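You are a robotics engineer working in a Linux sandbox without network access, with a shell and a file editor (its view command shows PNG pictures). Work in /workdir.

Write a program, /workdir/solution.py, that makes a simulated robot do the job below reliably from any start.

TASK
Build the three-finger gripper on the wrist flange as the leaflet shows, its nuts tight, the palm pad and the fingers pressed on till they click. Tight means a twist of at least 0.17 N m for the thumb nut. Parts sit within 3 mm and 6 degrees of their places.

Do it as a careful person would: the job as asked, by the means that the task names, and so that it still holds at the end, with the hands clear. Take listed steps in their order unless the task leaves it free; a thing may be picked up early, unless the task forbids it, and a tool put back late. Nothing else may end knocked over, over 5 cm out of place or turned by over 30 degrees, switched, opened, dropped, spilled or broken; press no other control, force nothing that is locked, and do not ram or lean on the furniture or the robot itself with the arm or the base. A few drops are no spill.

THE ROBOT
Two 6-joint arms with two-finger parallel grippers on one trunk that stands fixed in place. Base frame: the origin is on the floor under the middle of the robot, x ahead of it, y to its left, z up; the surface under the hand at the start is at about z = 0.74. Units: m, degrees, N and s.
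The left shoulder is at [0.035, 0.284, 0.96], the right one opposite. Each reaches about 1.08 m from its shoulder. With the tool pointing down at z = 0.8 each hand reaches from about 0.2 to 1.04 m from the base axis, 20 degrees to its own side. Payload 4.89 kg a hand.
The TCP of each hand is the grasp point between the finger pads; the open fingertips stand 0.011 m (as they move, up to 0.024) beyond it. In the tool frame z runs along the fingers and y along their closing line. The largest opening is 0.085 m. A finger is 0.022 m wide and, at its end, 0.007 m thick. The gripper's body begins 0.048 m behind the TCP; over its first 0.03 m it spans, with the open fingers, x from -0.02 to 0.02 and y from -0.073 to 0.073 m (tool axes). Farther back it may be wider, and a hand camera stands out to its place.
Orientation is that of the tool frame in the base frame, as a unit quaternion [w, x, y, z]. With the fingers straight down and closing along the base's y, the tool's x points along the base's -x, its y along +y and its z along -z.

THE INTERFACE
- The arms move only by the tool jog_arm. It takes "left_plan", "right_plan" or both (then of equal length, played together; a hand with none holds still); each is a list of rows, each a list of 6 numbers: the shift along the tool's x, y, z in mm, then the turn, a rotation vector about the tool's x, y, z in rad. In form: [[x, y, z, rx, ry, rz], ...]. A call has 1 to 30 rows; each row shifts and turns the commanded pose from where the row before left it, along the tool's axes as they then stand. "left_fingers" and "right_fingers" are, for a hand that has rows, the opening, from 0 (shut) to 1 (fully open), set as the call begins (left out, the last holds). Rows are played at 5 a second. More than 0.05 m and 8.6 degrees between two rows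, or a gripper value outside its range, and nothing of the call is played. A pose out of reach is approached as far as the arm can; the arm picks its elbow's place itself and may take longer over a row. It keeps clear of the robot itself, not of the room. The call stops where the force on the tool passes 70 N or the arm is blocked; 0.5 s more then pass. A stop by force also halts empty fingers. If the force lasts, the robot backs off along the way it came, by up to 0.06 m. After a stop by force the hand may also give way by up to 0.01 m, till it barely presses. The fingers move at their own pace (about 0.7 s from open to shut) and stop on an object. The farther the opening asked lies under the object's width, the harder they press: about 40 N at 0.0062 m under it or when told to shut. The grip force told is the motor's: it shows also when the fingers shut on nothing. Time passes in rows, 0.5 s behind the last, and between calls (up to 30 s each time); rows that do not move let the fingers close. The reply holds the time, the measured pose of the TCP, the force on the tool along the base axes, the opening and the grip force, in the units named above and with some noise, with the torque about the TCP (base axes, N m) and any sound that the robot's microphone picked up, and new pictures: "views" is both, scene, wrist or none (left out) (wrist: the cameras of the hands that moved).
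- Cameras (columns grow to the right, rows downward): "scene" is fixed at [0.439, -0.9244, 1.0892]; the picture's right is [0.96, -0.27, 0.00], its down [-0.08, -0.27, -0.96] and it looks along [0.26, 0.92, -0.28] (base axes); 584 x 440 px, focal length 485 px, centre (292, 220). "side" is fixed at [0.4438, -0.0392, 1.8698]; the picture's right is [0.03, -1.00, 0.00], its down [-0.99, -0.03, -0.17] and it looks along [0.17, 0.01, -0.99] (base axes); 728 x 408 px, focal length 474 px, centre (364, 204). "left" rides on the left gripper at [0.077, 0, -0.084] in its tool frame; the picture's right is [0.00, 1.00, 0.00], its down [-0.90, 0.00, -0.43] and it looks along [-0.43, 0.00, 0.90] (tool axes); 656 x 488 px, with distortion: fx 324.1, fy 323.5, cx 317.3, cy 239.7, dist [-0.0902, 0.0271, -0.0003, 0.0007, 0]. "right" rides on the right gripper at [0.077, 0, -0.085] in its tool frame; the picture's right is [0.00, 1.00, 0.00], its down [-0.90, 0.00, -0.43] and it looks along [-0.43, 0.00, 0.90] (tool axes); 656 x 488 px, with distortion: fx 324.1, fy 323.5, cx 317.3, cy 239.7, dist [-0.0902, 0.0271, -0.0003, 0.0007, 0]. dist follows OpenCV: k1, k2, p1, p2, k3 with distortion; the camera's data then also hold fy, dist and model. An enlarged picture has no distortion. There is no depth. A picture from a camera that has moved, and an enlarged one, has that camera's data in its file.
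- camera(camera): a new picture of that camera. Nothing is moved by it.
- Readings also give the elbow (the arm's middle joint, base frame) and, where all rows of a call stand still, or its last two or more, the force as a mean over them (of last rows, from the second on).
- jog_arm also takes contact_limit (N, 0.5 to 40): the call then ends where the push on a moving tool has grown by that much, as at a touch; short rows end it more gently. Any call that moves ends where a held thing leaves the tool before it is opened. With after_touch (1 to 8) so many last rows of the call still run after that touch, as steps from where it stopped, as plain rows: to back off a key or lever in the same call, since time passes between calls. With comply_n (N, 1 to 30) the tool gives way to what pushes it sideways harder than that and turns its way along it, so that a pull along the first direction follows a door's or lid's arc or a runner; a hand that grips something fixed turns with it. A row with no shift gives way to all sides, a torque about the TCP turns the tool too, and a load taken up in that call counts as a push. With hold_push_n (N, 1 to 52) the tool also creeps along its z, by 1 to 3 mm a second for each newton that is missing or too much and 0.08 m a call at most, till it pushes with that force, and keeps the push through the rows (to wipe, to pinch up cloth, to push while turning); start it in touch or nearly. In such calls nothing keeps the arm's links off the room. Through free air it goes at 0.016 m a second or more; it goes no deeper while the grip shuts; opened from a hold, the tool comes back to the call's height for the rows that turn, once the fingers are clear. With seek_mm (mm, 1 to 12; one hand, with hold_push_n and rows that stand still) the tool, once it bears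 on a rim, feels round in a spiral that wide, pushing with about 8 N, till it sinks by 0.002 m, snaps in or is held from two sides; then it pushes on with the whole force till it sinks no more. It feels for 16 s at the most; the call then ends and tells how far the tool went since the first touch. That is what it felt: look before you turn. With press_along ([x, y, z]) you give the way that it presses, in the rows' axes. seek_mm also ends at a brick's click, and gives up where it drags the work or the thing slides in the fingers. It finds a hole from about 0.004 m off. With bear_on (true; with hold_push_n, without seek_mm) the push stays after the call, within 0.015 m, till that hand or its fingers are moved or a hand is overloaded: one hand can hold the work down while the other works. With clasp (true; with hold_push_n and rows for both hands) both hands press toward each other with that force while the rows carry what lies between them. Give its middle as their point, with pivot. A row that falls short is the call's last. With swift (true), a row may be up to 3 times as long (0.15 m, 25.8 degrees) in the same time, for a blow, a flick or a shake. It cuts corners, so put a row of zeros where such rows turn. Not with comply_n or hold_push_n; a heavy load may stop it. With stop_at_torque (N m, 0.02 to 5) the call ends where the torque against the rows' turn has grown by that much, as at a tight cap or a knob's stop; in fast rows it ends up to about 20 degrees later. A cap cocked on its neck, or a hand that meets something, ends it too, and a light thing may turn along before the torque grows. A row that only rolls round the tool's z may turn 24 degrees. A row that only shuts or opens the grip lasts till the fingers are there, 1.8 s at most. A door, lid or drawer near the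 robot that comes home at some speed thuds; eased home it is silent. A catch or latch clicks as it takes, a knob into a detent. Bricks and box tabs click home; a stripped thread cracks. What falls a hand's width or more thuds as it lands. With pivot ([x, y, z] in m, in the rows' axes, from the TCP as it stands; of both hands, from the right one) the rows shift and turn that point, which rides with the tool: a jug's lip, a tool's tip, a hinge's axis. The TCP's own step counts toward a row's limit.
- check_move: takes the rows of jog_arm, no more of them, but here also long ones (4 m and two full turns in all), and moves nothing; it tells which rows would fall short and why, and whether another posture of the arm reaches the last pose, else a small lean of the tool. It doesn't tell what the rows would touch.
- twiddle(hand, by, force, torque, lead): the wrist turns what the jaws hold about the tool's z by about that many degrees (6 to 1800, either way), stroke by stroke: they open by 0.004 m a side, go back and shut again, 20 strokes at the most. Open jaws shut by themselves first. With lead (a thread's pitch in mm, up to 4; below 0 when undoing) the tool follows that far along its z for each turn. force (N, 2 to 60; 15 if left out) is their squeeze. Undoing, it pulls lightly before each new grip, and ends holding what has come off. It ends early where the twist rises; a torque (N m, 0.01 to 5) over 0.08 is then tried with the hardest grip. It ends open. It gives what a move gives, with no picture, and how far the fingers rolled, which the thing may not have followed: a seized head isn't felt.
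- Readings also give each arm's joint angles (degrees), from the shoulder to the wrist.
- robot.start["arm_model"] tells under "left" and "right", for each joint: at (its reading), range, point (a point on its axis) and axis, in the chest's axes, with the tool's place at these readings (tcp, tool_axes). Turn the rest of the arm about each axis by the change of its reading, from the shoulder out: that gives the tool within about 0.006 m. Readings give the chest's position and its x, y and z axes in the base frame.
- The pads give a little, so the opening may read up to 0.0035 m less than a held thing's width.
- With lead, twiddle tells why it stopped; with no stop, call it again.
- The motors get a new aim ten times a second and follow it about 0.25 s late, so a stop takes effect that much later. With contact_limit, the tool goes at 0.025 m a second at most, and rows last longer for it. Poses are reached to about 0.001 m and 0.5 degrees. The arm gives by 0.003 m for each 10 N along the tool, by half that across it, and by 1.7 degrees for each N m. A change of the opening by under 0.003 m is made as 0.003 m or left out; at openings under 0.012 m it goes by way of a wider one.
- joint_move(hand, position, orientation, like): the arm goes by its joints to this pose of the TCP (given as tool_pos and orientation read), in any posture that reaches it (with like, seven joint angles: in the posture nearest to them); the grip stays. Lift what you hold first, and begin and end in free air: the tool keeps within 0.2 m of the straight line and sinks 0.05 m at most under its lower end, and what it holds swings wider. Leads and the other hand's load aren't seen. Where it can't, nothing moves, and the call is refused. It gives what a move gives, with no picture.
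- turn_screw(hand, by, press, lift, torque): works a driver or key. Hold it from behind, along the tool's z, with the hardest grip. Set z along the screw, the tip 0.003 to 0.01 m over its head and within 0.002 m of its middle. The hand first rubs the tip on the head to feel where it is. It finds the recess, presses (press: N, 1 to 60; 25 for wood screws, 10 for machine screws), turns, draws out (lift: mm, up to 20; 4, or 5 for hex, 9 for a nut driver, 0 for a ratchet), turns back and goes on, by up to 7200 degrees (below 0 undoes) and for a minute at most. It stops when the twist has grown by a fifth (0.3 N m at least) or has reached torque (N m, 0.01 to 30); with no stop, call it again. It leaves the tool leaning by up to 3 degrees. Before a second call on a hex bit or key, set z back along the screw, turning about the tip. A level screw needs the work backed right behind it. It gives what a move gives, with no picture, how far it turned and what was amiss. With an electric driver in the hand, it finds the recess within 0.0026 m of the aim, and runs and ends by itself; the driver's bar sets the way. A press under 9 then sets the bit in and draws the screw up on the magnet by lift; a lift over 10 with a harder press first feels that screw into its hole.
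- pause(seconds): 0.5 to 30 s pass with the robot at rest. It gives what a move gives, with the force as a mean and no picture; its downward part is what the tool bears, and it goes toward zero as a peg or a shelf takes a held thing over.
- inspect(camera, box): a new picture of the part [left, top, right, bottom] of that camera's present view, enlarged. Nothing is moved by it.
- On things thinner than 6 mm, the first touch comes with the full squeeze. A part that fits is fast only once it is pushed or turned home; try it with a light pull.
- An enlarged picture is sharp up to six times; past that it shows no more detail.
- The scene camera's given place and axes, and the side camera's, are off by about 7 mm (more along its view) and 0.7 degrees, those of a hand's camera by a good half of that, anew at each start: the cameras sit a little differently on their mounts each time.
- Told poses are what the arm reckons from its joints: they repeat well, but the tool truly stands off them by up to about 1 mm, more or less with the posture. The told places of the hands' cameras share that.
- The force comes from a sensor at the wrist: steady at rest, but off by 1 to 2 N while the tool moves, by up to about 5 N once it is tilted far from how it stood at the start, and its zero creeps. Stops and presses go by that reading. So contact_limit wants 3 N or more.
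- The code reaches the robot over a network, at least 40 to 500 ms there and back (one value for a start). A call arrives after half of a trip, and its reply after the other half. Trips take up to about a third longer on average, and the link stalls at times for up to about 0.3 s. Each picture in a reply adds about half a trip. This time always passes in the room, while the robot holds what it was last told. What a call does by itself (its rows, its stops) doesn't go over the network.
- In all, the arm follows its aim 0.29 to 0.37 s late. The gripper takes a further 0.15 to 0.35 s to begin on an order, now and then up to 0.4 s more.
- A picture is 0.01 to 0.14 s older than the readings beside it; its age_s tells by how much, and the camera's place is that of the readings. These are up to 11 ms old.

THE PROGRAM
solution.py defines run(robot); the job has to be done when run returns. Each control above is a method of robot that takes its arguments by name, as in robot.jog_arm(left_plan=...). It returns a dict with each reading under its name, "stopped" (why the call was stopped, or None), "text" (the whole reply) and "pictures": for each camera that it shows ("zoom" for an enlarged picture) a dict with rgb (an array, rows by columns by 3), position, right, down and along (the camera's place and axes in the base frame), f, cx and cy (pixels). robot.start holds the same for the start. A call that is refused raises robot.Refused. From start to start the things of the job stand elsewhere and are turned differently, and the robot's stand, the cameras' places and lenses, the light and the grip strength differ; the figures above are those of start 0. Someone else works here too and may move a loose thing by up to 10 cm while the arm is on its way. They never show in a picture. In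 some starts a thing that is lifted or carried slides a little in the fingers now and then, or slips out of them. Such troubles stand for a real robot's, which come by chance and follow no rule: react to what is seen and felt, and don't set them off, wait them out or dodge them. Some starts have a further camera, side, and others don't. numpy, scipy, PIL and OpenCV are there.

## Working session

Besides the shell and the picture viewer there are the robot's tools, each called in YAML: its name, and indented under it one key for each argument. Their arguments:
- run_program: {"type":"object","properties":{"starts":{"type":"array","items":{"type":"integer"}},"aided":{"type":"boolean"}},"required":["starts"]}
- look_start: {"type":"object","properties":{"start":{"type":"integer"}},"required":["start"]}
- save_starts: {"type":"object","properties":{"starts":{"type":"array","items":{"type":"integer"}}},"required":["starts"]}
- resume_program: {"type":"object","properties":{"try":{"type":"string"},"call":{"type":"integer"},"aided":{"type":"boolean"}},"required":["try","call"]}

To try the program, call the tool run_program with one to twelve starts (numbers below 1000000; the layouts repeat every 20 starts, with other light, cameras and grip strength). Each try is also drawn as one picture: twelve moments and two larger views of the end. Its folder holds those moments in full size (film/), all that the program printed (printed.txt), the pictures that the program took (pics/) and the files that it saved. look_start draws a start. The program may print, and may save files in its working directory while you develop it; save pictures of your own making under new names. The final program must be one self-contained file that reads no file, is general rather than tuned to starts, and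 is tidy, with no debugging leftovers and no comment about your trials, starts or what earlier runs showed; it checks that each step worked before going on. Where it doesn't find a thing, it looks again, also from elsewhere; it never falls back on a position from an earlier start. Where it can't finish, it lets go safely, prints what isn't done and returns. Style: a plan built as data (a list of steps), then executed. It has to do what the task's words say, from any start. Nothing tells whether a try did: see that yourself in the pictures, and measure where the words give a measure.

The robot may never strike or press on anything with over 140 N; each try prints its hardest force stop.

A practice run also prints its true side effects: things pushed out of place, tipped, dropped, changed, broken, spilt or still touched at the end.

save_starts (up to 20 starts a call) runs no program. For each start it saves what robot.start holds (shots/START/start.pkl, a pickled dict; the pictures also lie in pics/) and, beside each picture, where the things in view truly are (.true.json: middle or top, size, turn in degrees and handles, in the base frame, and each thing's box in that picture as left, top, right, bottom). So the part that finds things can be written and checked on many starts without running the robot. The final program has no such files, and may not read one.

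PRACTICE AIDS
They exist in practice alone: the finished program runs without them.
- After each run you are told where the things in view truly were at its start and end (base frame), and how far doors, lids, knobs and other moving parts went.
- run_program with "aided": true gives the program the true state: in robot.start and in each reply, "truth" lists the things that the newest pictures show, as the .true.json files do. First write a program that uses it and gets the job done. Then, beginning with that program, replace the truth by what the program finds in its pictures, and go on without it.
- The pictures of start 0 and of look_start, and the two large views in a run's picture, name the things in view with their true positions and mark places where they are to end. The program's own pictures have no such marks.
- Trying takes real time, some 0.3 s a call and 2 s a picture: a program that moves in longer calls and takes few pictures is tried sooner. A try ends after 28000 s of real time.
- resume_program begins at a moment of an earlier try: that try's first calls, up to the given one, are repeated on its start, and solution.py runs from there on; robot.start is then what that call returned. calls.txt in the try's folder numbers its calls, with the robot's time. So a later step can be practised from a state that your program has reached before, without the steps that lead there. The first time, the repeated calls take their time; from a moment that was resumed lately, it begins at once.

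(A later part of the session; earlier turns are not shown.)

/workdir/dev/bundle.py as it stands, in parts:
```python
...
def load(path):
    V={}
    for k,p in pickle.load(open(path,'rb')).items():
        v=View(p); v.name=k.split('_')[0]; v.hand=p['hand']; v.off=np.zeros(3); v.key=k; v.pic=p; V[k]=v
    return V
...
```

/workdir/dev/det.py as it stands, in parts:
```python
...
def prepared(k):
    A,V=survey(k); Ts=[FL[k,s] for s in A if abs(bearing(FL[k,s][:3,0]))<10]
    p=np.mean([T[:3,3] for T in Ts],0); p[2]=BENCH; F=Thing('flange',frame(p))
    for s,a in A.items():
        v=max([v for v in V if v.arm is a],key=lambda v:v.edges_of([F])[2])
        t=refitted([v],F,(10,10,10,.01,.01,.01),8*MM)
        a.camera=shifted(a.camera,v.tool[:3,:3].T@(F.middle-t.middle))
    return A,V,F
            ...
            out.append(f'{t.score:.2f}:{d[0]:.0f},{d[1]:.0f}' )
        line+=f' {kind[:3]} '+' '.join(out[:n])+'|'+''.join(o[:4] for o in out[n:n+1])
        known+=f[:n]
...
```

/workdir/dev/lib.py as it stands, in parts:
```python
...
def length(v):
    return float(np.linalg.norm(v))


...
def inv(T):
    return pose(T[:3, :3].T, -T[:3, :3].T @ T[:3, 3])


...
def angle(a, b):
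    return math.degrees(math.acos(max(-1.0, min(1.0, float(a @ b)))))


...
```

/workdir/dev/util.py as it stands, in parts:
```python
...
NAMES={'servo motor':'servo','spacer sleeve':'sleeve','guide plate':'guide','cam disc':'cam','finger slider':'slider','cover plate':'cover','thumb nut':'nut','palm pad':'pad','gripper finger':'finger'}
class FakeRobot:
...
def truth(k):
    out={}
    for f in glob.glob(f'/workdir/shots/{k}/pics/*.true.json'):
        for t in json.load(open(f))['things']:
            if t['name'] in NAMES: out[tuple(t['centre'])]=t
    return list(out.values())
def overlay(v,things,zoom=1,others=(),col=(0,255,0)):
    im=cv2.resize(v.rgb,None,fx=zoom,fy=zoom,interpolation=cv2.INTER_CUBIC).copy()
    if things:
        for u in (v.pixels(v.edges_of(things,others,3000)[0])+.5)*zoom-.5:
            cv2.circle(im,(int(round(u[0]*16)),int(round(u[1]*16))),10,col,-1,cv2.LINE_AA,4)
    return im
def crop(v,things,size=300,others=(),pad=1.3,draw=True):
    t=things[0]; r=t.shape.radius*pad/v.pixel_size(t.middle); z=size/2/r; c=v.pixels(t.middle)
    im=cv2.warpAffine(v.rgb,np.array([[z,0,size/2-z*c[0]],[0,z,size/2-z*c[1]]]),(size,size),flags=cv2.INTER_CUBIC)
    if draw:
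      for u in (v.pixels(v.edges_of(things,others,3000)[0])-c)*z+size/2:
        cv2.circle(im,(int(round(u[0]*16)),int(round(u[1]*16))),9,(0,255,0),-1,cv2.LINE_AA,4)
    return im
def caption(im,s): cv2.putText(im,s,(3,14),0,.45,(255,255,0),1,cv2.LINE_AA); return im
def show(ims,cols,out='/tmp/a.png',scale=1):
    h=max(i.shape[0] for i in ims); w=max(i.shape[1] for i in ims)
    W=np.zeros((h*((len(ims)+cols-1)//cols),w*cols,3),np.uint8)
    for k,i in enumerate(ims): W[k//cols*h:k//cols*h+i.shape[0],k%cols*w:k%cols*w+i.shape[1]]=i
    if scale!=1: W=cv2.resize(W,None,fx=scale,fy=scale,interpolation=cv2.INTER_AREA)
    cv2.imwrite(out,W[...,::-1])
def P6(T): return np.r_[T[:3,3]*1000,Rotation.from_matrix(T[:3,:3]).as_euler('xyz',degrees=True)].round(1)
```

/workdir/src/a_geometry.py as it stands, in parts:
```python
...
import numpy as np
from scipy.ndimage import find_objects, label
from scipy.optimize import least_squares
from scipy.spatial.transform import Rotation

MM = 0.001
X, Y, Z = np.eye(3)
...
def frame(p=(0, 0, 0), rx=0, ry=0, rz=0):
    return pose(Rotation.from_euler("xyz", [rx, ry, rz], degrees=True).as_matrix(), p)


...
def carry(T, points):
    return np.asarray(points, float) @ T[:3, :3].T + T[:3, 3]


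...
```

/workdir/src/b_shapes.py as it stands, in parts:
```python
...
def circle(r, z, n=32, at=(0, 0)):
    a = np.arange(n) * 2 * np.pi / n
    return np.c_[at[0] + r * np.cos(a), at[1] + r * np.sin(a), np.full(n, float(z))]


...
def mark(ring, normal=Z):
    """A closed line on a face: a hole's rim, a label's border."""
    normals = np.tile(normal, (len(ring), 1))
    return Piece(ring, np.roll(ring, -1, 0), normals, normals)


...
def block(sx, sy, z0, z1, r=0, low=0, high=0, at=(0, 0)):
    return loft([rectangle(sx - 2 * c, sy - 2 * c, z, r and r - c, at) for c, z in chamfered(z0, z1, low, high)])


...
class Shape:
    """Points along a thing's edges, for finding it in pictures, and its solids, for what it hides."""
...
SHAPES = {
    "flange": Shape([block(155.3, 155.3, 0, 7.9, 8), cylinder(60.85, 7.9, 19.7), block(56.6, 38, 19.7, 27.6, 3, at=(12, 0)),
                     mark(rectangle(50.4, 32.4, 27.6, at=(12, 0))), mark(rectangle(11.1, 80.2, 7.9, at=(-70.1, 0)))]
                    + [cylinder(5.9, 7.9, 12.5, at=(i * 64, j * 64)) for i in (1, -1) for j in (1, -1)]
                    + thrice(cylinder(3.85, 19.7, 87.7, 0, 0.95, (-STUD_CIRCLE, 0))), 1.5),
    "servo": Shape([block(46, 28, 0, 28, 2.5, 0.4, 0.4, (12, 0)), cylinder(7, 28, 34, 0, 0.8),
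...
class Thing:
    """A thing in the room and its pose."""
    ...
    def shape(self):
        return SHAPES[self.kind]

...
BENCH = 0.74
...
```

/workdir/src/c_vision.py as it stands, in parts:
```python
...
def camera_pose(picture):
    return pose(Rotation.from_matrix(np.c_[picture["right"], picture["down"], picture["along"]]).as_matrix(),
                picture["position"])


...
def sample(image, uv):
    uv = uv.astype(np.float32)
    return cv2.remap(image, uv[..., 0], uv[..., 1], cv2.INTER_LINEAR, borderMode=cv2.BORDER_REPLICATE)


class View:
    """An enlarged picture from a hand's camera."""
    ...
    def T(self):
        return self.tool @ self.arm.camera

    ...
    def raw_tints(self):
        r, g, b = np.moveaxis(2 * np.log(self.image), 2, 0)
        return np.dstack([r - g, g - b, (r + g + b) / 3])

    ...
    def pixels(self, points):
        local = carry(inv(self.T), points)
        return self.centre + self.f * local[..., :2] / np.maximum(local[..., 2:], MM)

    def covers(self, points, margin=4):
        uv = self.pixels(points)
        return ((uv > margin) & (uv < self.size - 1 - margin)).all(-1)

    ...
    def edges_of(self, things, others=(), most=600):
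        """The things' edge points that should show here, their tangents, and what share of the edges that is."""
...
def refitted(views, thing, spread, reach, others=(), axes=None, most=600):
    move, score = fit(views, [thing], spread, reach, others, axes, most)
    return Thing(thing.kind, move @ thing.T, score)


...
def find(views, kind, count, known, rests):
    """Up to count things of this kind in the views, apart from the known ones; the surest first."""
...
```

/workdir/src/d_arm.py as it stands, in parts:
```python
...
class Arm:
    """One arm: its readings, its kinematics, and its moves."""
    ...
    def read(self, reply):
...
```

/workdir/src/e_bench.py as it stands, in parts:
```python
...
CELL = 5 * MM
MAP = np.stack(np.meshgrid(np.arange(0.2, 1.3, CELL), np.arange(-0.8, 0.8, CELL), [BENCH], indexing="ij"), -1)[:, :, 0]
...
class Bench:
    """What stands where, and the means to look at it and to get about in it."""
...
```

```bash
cd /workdir && cat >> src/e_bench.py <<'E'

    def chart(self, views):
        """Marks the bare bench, finds the leaflet's stand, and takes whatever else is on the bench for clutter."""
        bare, pale = np.zeros((2, *MAP.shape[:2]), bool)
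        for view in views:
            red, yellow, light = np.moveaxis(view.tints, 2, 0)
            plain = (abs(red) < 0.1) & (abs(yellow) < 0.11) & (light > -0.5) & (light < 0.3)
            plain &= cv2.blur(np.linalg.norm(view.field, axis=2), (5, 5)) < 0.2
            masks = sample(np.dstack([plain, (light > 0.2) & (abs(red) < 0.25)]).astype(np.float32), view.pixels(MAP))
            bare |= (masks[..., 0] > 0.9) & view.covers(MAP)
            pale |= (masks[..., 1] > 0.5) & view.covers(MAP)
        patches = label(binary_opening(bare, iterations=2))[0]
        bare &= binary_dilation(patches == np.bincount(patches[patches > 0]).argmax(), iterations=12)
        top = cv2.fillConvexPoly(np.zeros(bare.shape, np.uint8), cv2.convexHull(np.argwhere(bare)[:, ::-1]), 1) > 0
        covered = top & ~bare & ~binary_dilation(self.footprints(self.things), iterations=2)
        patches, count = label(binary_opening(binary_closing(covered, iterations=2), iterations=5))
        if count:
            self.find_leaflet(views, MAP[patches == np.bincount(patches[pale], minlength=2)[1:].argmax() + 1])
        covered &= ~binary_dilation(self.footprints(self.fixtures), iterations=4)
        heights = np.minimum(3 * CELL * distance_transform_edt(covered), 0.1)
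        self.clutter = np.concatenate([(MAP + z * Z)[::2, ::2][heights[::2, ::2] > z] for z in np.arange(0.016, 0.1, 0.012)])
        self.open = binary_erosion(top, iterations=3) & ~binary_opening(covered)
        self.debug = bare, top, covered

    def find_leaflet(self, views, patch):
        """Fits the leaflet's stand to the near edge of the patch of bench that it covers."""
        rows = np.unique(patch[:, 1])
        if len(rows) * CELL > 0.3:
            front = np.array([patch[patch[:, 1] == y, 0].min() for y in rows])
            slope, x = siegelslopes(front, rows)
            y = np.mean(rows[abs(front - x - slope * rows) < 0.015][[0, -1]])
            guess = Thing("leaflet", frame((x + slope * y, y, BENCH), rz=-math.degrees(math.atan(slope))))
            self.fixtures.append(refitted(views, guess, (10, 20, 0.1, 0.1, 0.1, 3), 10 * MM))

    @staticmethod
    def footprints(things):
        mask = np.zeros(MAP.shape[:2], np.uint8)
        for thing in things:
            cells = np.round((carry(thing.T, thing.shape.corners) - MAP[0, 0])[:, 1::-1] / CELL).astype(np.int32)
            cv2.fillConvexPoly(mask, cv2.convexHull(cells), 1)
        return mask > 0
E
python3 - <<'E'
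s=open('/workdir/src/a_geometry.py').read()
s=s.replace('from scipy.ndimage import find_objects, label\n','from scipy.ndimage import (binary_closing, binary_dilation, binary_erosion, binary_opening, distance_transform_edt,\n                           find_objects, label)\n').replace('import Rotation\n','import Rotation\nfrom scipy.stats import siegelslopes\n')
open('/workdir/src/a_geometry.py','w').write(s)
E
cat >> dev/util.py <<'E'
def calibrated(k,run='012'):
    d=pickle.load(open(f'/workdir/runs/{run}_start{k}/cal.pkl','rb')); b=Bench(FakeRobot(k%20),{}); V=[]
    for a in b.arms: a.camera=d['cam'][a.side]; a.grey=d['grey'][a.side]
    for p in d['pics']:
        a=[a for a in b.arms if a.side==p['hand']][0]; a.T=p['tool']; a.gap=p['gap']; V.append(View(p,a))
    b.built=[Thing('flange',d['flange'])]
    return b,V
E
cat > /tmp/s.py <<'E'
import sys; sys.path.insert(0,'/workdir/dev')
from det import *
ims=[]
for k in range(20):
    A,V,F=prepared(k); b=Bench(FakeRobot(k),{}); b.built=[F]
    for a in A.values():
        t=np.concatenate([v.raw_tints[::8, ::8].reshape(-1, 3) for v in V if v.arm is a]); a.grey=np.median(t[t[:,2]>math.log(60),:2],0)
    b.loose=[Thing(*x) for x in pickle.load(open(f'/tmp/det{k}.pkl','rb'))[1:]]
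    b.chart(V); bare,top,cov=b.debug
    im=np.dstack([cov*255,bare*120+b.open*60,top*120]).astype(np.uint8)
    im[b.footprints(b.fixtures)]//=2; im[b.footprints(b.fixtures)]+=100
    ims.append(caption(im[::-1,::-1].copy(),str(k)))
    print(k,[(P6(t.T),round(t.score,2)) for t in b.fixtures],len(b.clutter))
    if k in (0,6): keep=[overlay(V[i],b.fixtures) for i in (3,4,9,10)]; show(keep,2,f'/tmp/b{k}.png',0.7)
show(ims,5)
E
python3 /tmp/s.py
```

```text
0 [(array([939.4,  19.8, 740.3,   0. ,   0.1,  -0.6]), np.float64(0.6))] 1210
1 [(array([895.5, -46.2, 740. ,   0. ,  -0. ,   4.4]), np.float64(0.41))] 1313
2 [(array([911.9, 100.5, 740. ,  -0.1,   0. ,  -2.7]), np.float64(0.56))] 720
3 [(array([868.1,  72.8, 740. ,   0.1,  -0. ,   1.6]), np.float64(0.51))] 706
4 [(array([ 782.2, -180.7,  739.3,   -0.1,   -0.3,    0.7]), np.float64(0.45))] 2538
5 [(array([842.5,  58.6, 740. ,  -0. ,  -0. ,   1.9]), np.float64(0.54))] 1282
6 [(array([836.4,  32.8, 739.9,   0. ,  -0. ,   8. ]), np.float64(0.58))] 1287
7 [(array([933.7,  87.8, 740.2,   0. ,   0.1,   1.6]), np.float64(0.54))] 1026
8 [(array([857.1, -53. , 740. ,  -0.2,  -0. ,  -5. ]), np.float64(0.45))] 1519
9 [(array([940.4,  52.3, 740. ,  -0. ,   0. ,  -0.5]), np.float64(0.53))] 569
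10 [(array([798. , 107.7, 740.1,  -0.2,   0. ,   1.7]), np.float64(0.42))] 835
11 [(array([868. , -11.3, 739.9,  -0. ,  -0.1,   3.9]), np.float64(0.46))] 1636
12 [(array([846.8,  -8.9, 740.2,   0.2,   0. ,   3.2]), np.float64(0.64))] 1210
13 [(array([950.7,  33.3, 740.2,  -0. ,   0.1,   1. ]), np.float64(0.44))] 979
14 [(array([1014. ,   54. ,  740. ,   -0. ,   -0. ,    5.5]), np.float64(0.32))] 2476
15 [(array([889.5,  32.4, 740. ,  -0.1,  -0. ,  -0.9]), np.float64(0.51))] 1351
16 [(array([1005.6,    0.7,  740.1,   -0. ,    0. ,   -0.6]), np.float64(0.48))] 998
17 [(array([950.1,  86.5, 740. ,   0. ,  -0. ,  -0.5]), np.float64(0.47))] 1016
18 [(array([897.6, -39.3, 740.1,  -0. ,   0. ,   8.6]), np.float64(0.39))] 1031
19 [(array([852.7, 136.5, 739.9,   0.1,  -0. ,   4.8]), np.float64(0.52))] 638
```

View /tmp/a.png

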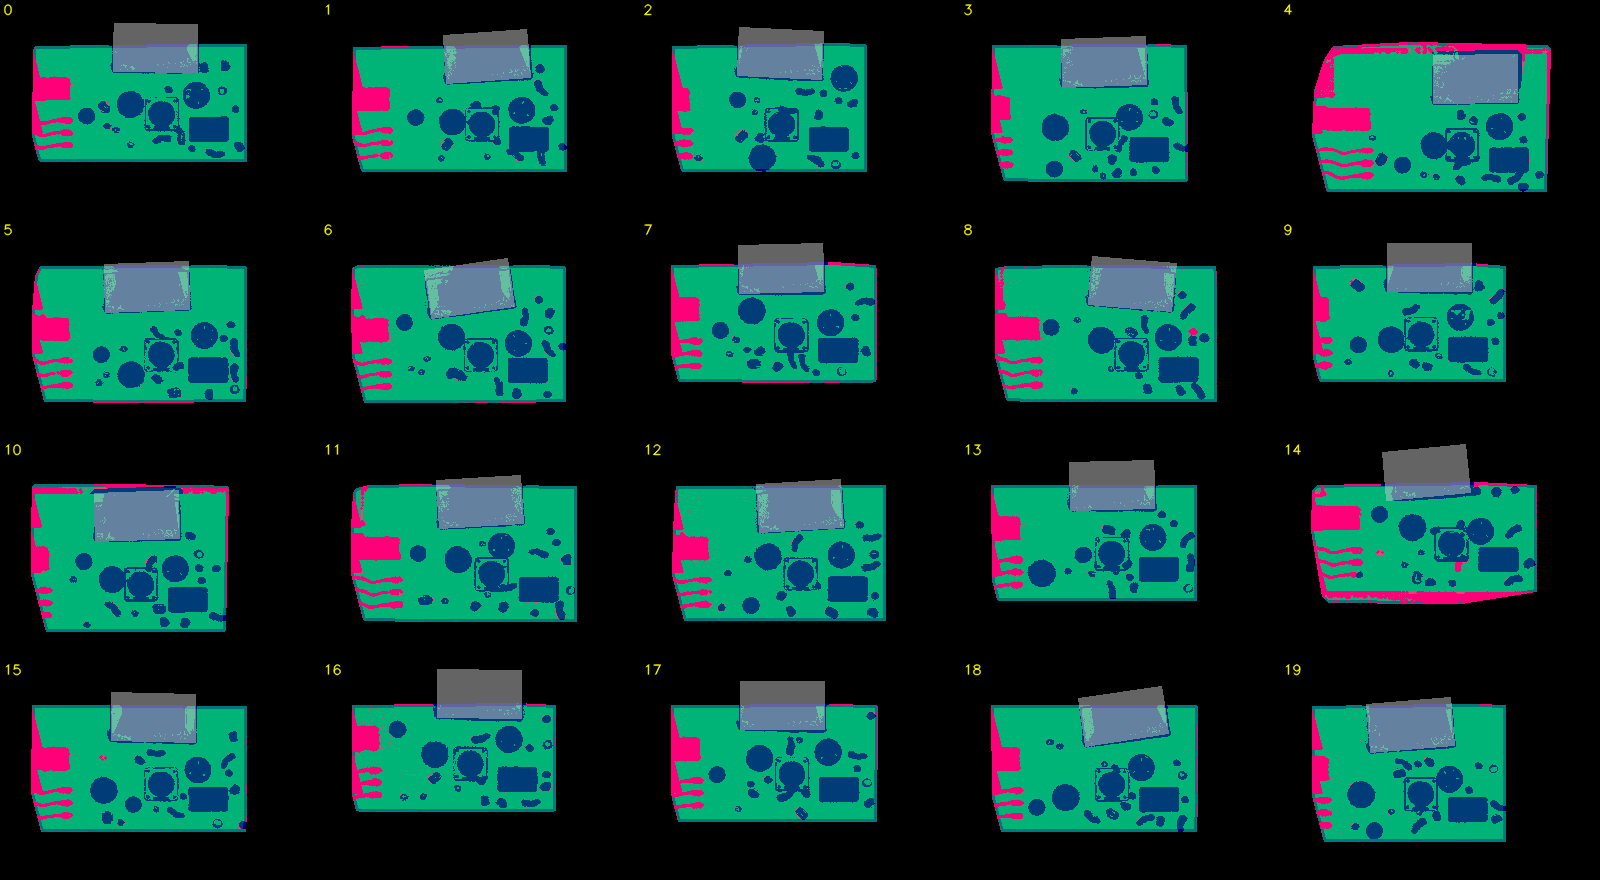

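```bash
cd /workdir && sed -i 's/argmax(), iterations=12)/argmax(), iterations=3)/' src/e_bench.py && cat > /tmp/s.py <<'E'
import sys; sys.path.insert(0,'/workdir/dev')
from util import *
ims=[]
for k in (21,22,34):
    b,V=calibrated(k); V=V[:12]+[V[12],V[19]]; tr=truth(k%20); line=''
    for kind,n in [('rack',1),('guide',1),('cover',1),('cam',1),('servo',1),('slider',3),('finger',3),('pad',1),('nut',3),('sleeve',3)]:
        rests={'finger':[0,1],'slider':[0,1,2,3,4]}.get(kind,[0])
        f=find(V,kind,n,b.things,rests); out=[]
        for t in f:
            d=min([(length(np.array(a['centre'])-t.middle)*1000,abs(a['tilt']-angle(t.T[:3,2],Z))) for a in tr if NAMES[a['name']]==kind],default=(99,0))
            out.append(f'{t.score:.2f}:{d[0]:.1f},{d[1]:.0f}' )
        line+=f' {kind[:3]} '+' '.join(out[:n])+'|'+''.join(o[:4] for o in out[n:n+1])
        b.loose+=f[:n]
        if kind=='rack': print(P6(inv(b.built[0].T)@f[0].T)); ims.append(crop(max(V,key=lambda v:v.edges_of(f[:1])[2]),f[:1],450,pad=1))
        if kind=='cam' and k==21: ims.append(crop(max(V,key=lambda v:v.edges_of(f[:1])[2]),f[:1],450,pad=1))
    print(k,line)
    if k==22:
        b.chart(V); ims+=[overlay(V[i],b.fixtures)[:450,:600] for i in (4,10)]
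show(ims,3)
E
python3 /tmp/s.py
```

```text
[ -74.9 -236.2    4.9    1.6    1.5    0.3]
21  rac 0.61:99.0,0| gui 0.72:0.6,0| cov 0.83:0.8,0|0.37 cam 0.76:1.2,1| ser 0.79:1.0,0|0.43 sli 0.78:0.6,1 0.77:0.5,0 0.76:1.0,1|0.37 fin 0.80:1.5,1 0.78:338.1,5 0.76:1.2,0|0.38 pad 0.80:1.3,4|0.42 nut 0.85:2.0,8 0.82:1.7,6 0.80:1.2,0|0.44 sle 0.76:1.0,1 0.68:1.6,6 0.63:0.4,1|0.57
[ -73.2 -235.2   -5.6    0.4   -0.9    0.2]
22  rac 0.63:99.0,0| gui 0.78:2.1,1| cov 0.90:0.7,0|0.37 cam 0.76:0.5,0| ser 0.85:1.7,1|0.36 sli 0.79:0.7,1 0.78:0.4,1 0.77:1.2,0| fin 0.74:282.3,1 0.74:0.9,1 0.65:0.9,2|0.39 pad 0.82:1.7,0|0.49 nut 0.85:1.1,1 0.84:0.4,2 0.83:1.2,1|0.43 sle 0.81:1.7,1 0.74:0.6,1 0.71:1.1,3|0.63
[ -73.7 -233.5   -1.8    0.2   -2.4   -0. ]
34  rac 0.63:99.0,0|0.37 gui 0.75:0.7,0| cov 0.84:1.2,1|0.38 cam 0.72:1.8,1| ser 0.76:0.3,1|0.48 sli 0.84:1.4,1 0.79:1.1,1 0.73:1.5,1| fin 0.77:1.2,0 0.76:244.2,1 0.70:1.4,0|0.36 pad 0.81:1.0,2|0.43 nut 0.82:1.0,2 0.80:1.3,1 0.74:1.1,0|0.35 sle 0.74:1.1,0 0.72:1.7,6 0.71:2.5,7|0.53
```

View /tmp/a.png

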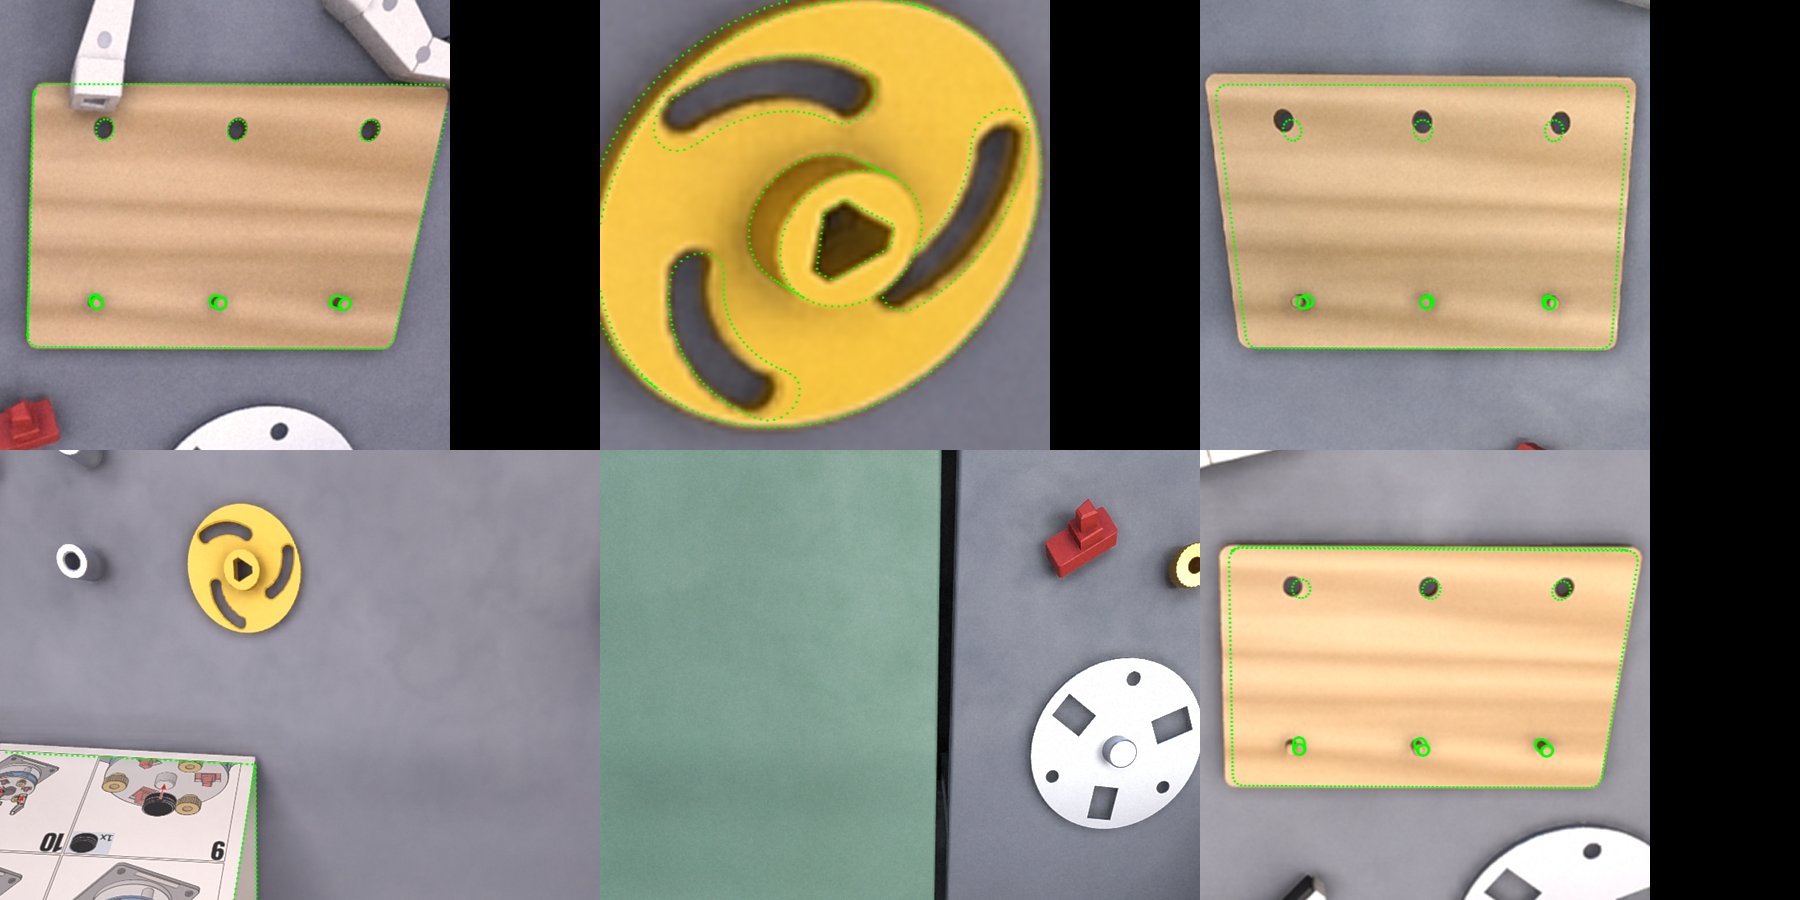

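```bash
cd /workdir && cat > /tmp/s.py <<'E'
import sys; sys.path.insert(0,'/workdir/dev')
from util import *
from scipy.optimize import minimize
# rack: grid over height and size using calibrated views
b,V=calibrated(22); V=V[:12]; F=b.built[0]
best=[]
for h in (8,10,12,14):
  for sx,sy in ((106,174),(108,176),(108,178),(110,180),(110,178),(112,182)):
    SHAPES['rack']=Shape([block(sx,sy,0,h,5)]+[mark(circle(4.1,h,16,(-38,y))) for y in (-58,0,58)],2)
    t=Thing('rack',F.T@frame((-.075,-.236,0)))
    t=refitted(V,t,(4,4,.05,.05,.05,2),4*MM); best.append((round(t.score,3),h,sx,sy,P6(inv(F.T)@t.T)))
for x in sorted(best,key=lambda x:-x[0])[:4]: print(x)
O=pickle.load(open('/tmp/O2.pkl','rb')) if 0 else None
r=FakeRobot(0); A={s:Arm(r,s) for s in ('left','right')}
P=pickle.load(open('runs/006_start0/views0.pkl','rb')); ims=[]
for key in ('cam_0','cam_1','cam_2'):
    p=P[key]; a=A[p['hand']]; a.T=camera_pose(p)@inv(a.camera); v=View(p,a)
    t=max((refitted([v],refitted([v],Thing('cam',frame((.717,.366,.74),rz=161+90+d)),(5,5,5,1,1,5),4*MM),(5,5,5,1,1,5),2*MM) for d in (-6,0,6)),key=lambda t:t.score)
    print(P6(t.T),t.score); ims.append(crop(v,[t],600,pad=0.8))
show(ims,3)
E
python3 /tmp/s.py
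```

```text
(np.float64(0.634), 8, 112, 182, array([ -74.9, -235.5,   -0.1,   -0. ,   -0. ,    0.2]))
(np.float64(0.618), 8, 110, 180, array([ -75.8, -237.1,   -0. ,   -0. ,   -0. ,    0.1]))
(np.float64(0.612), 10, 112, 182, array([ -75.2, -236.3,   -0. ,    0.1,   -0. ,    0.2]))
(np.float64(0.527), 10, 110, 180, array([ -75.9, -237.1,   -0.1,    0. ,   -0.1,    0.2]))
[ 716.7  364.1  740.3    0.5    0.5 -109.1] 0.7645746771596245
[ 717.3  364.3  740.3   -0.1   -0.1 -109.2] 0.7852343495323564
[ 718.3  365.5  740.2   -0.1   -0.1 -109.1] 0.7839869275259332
```

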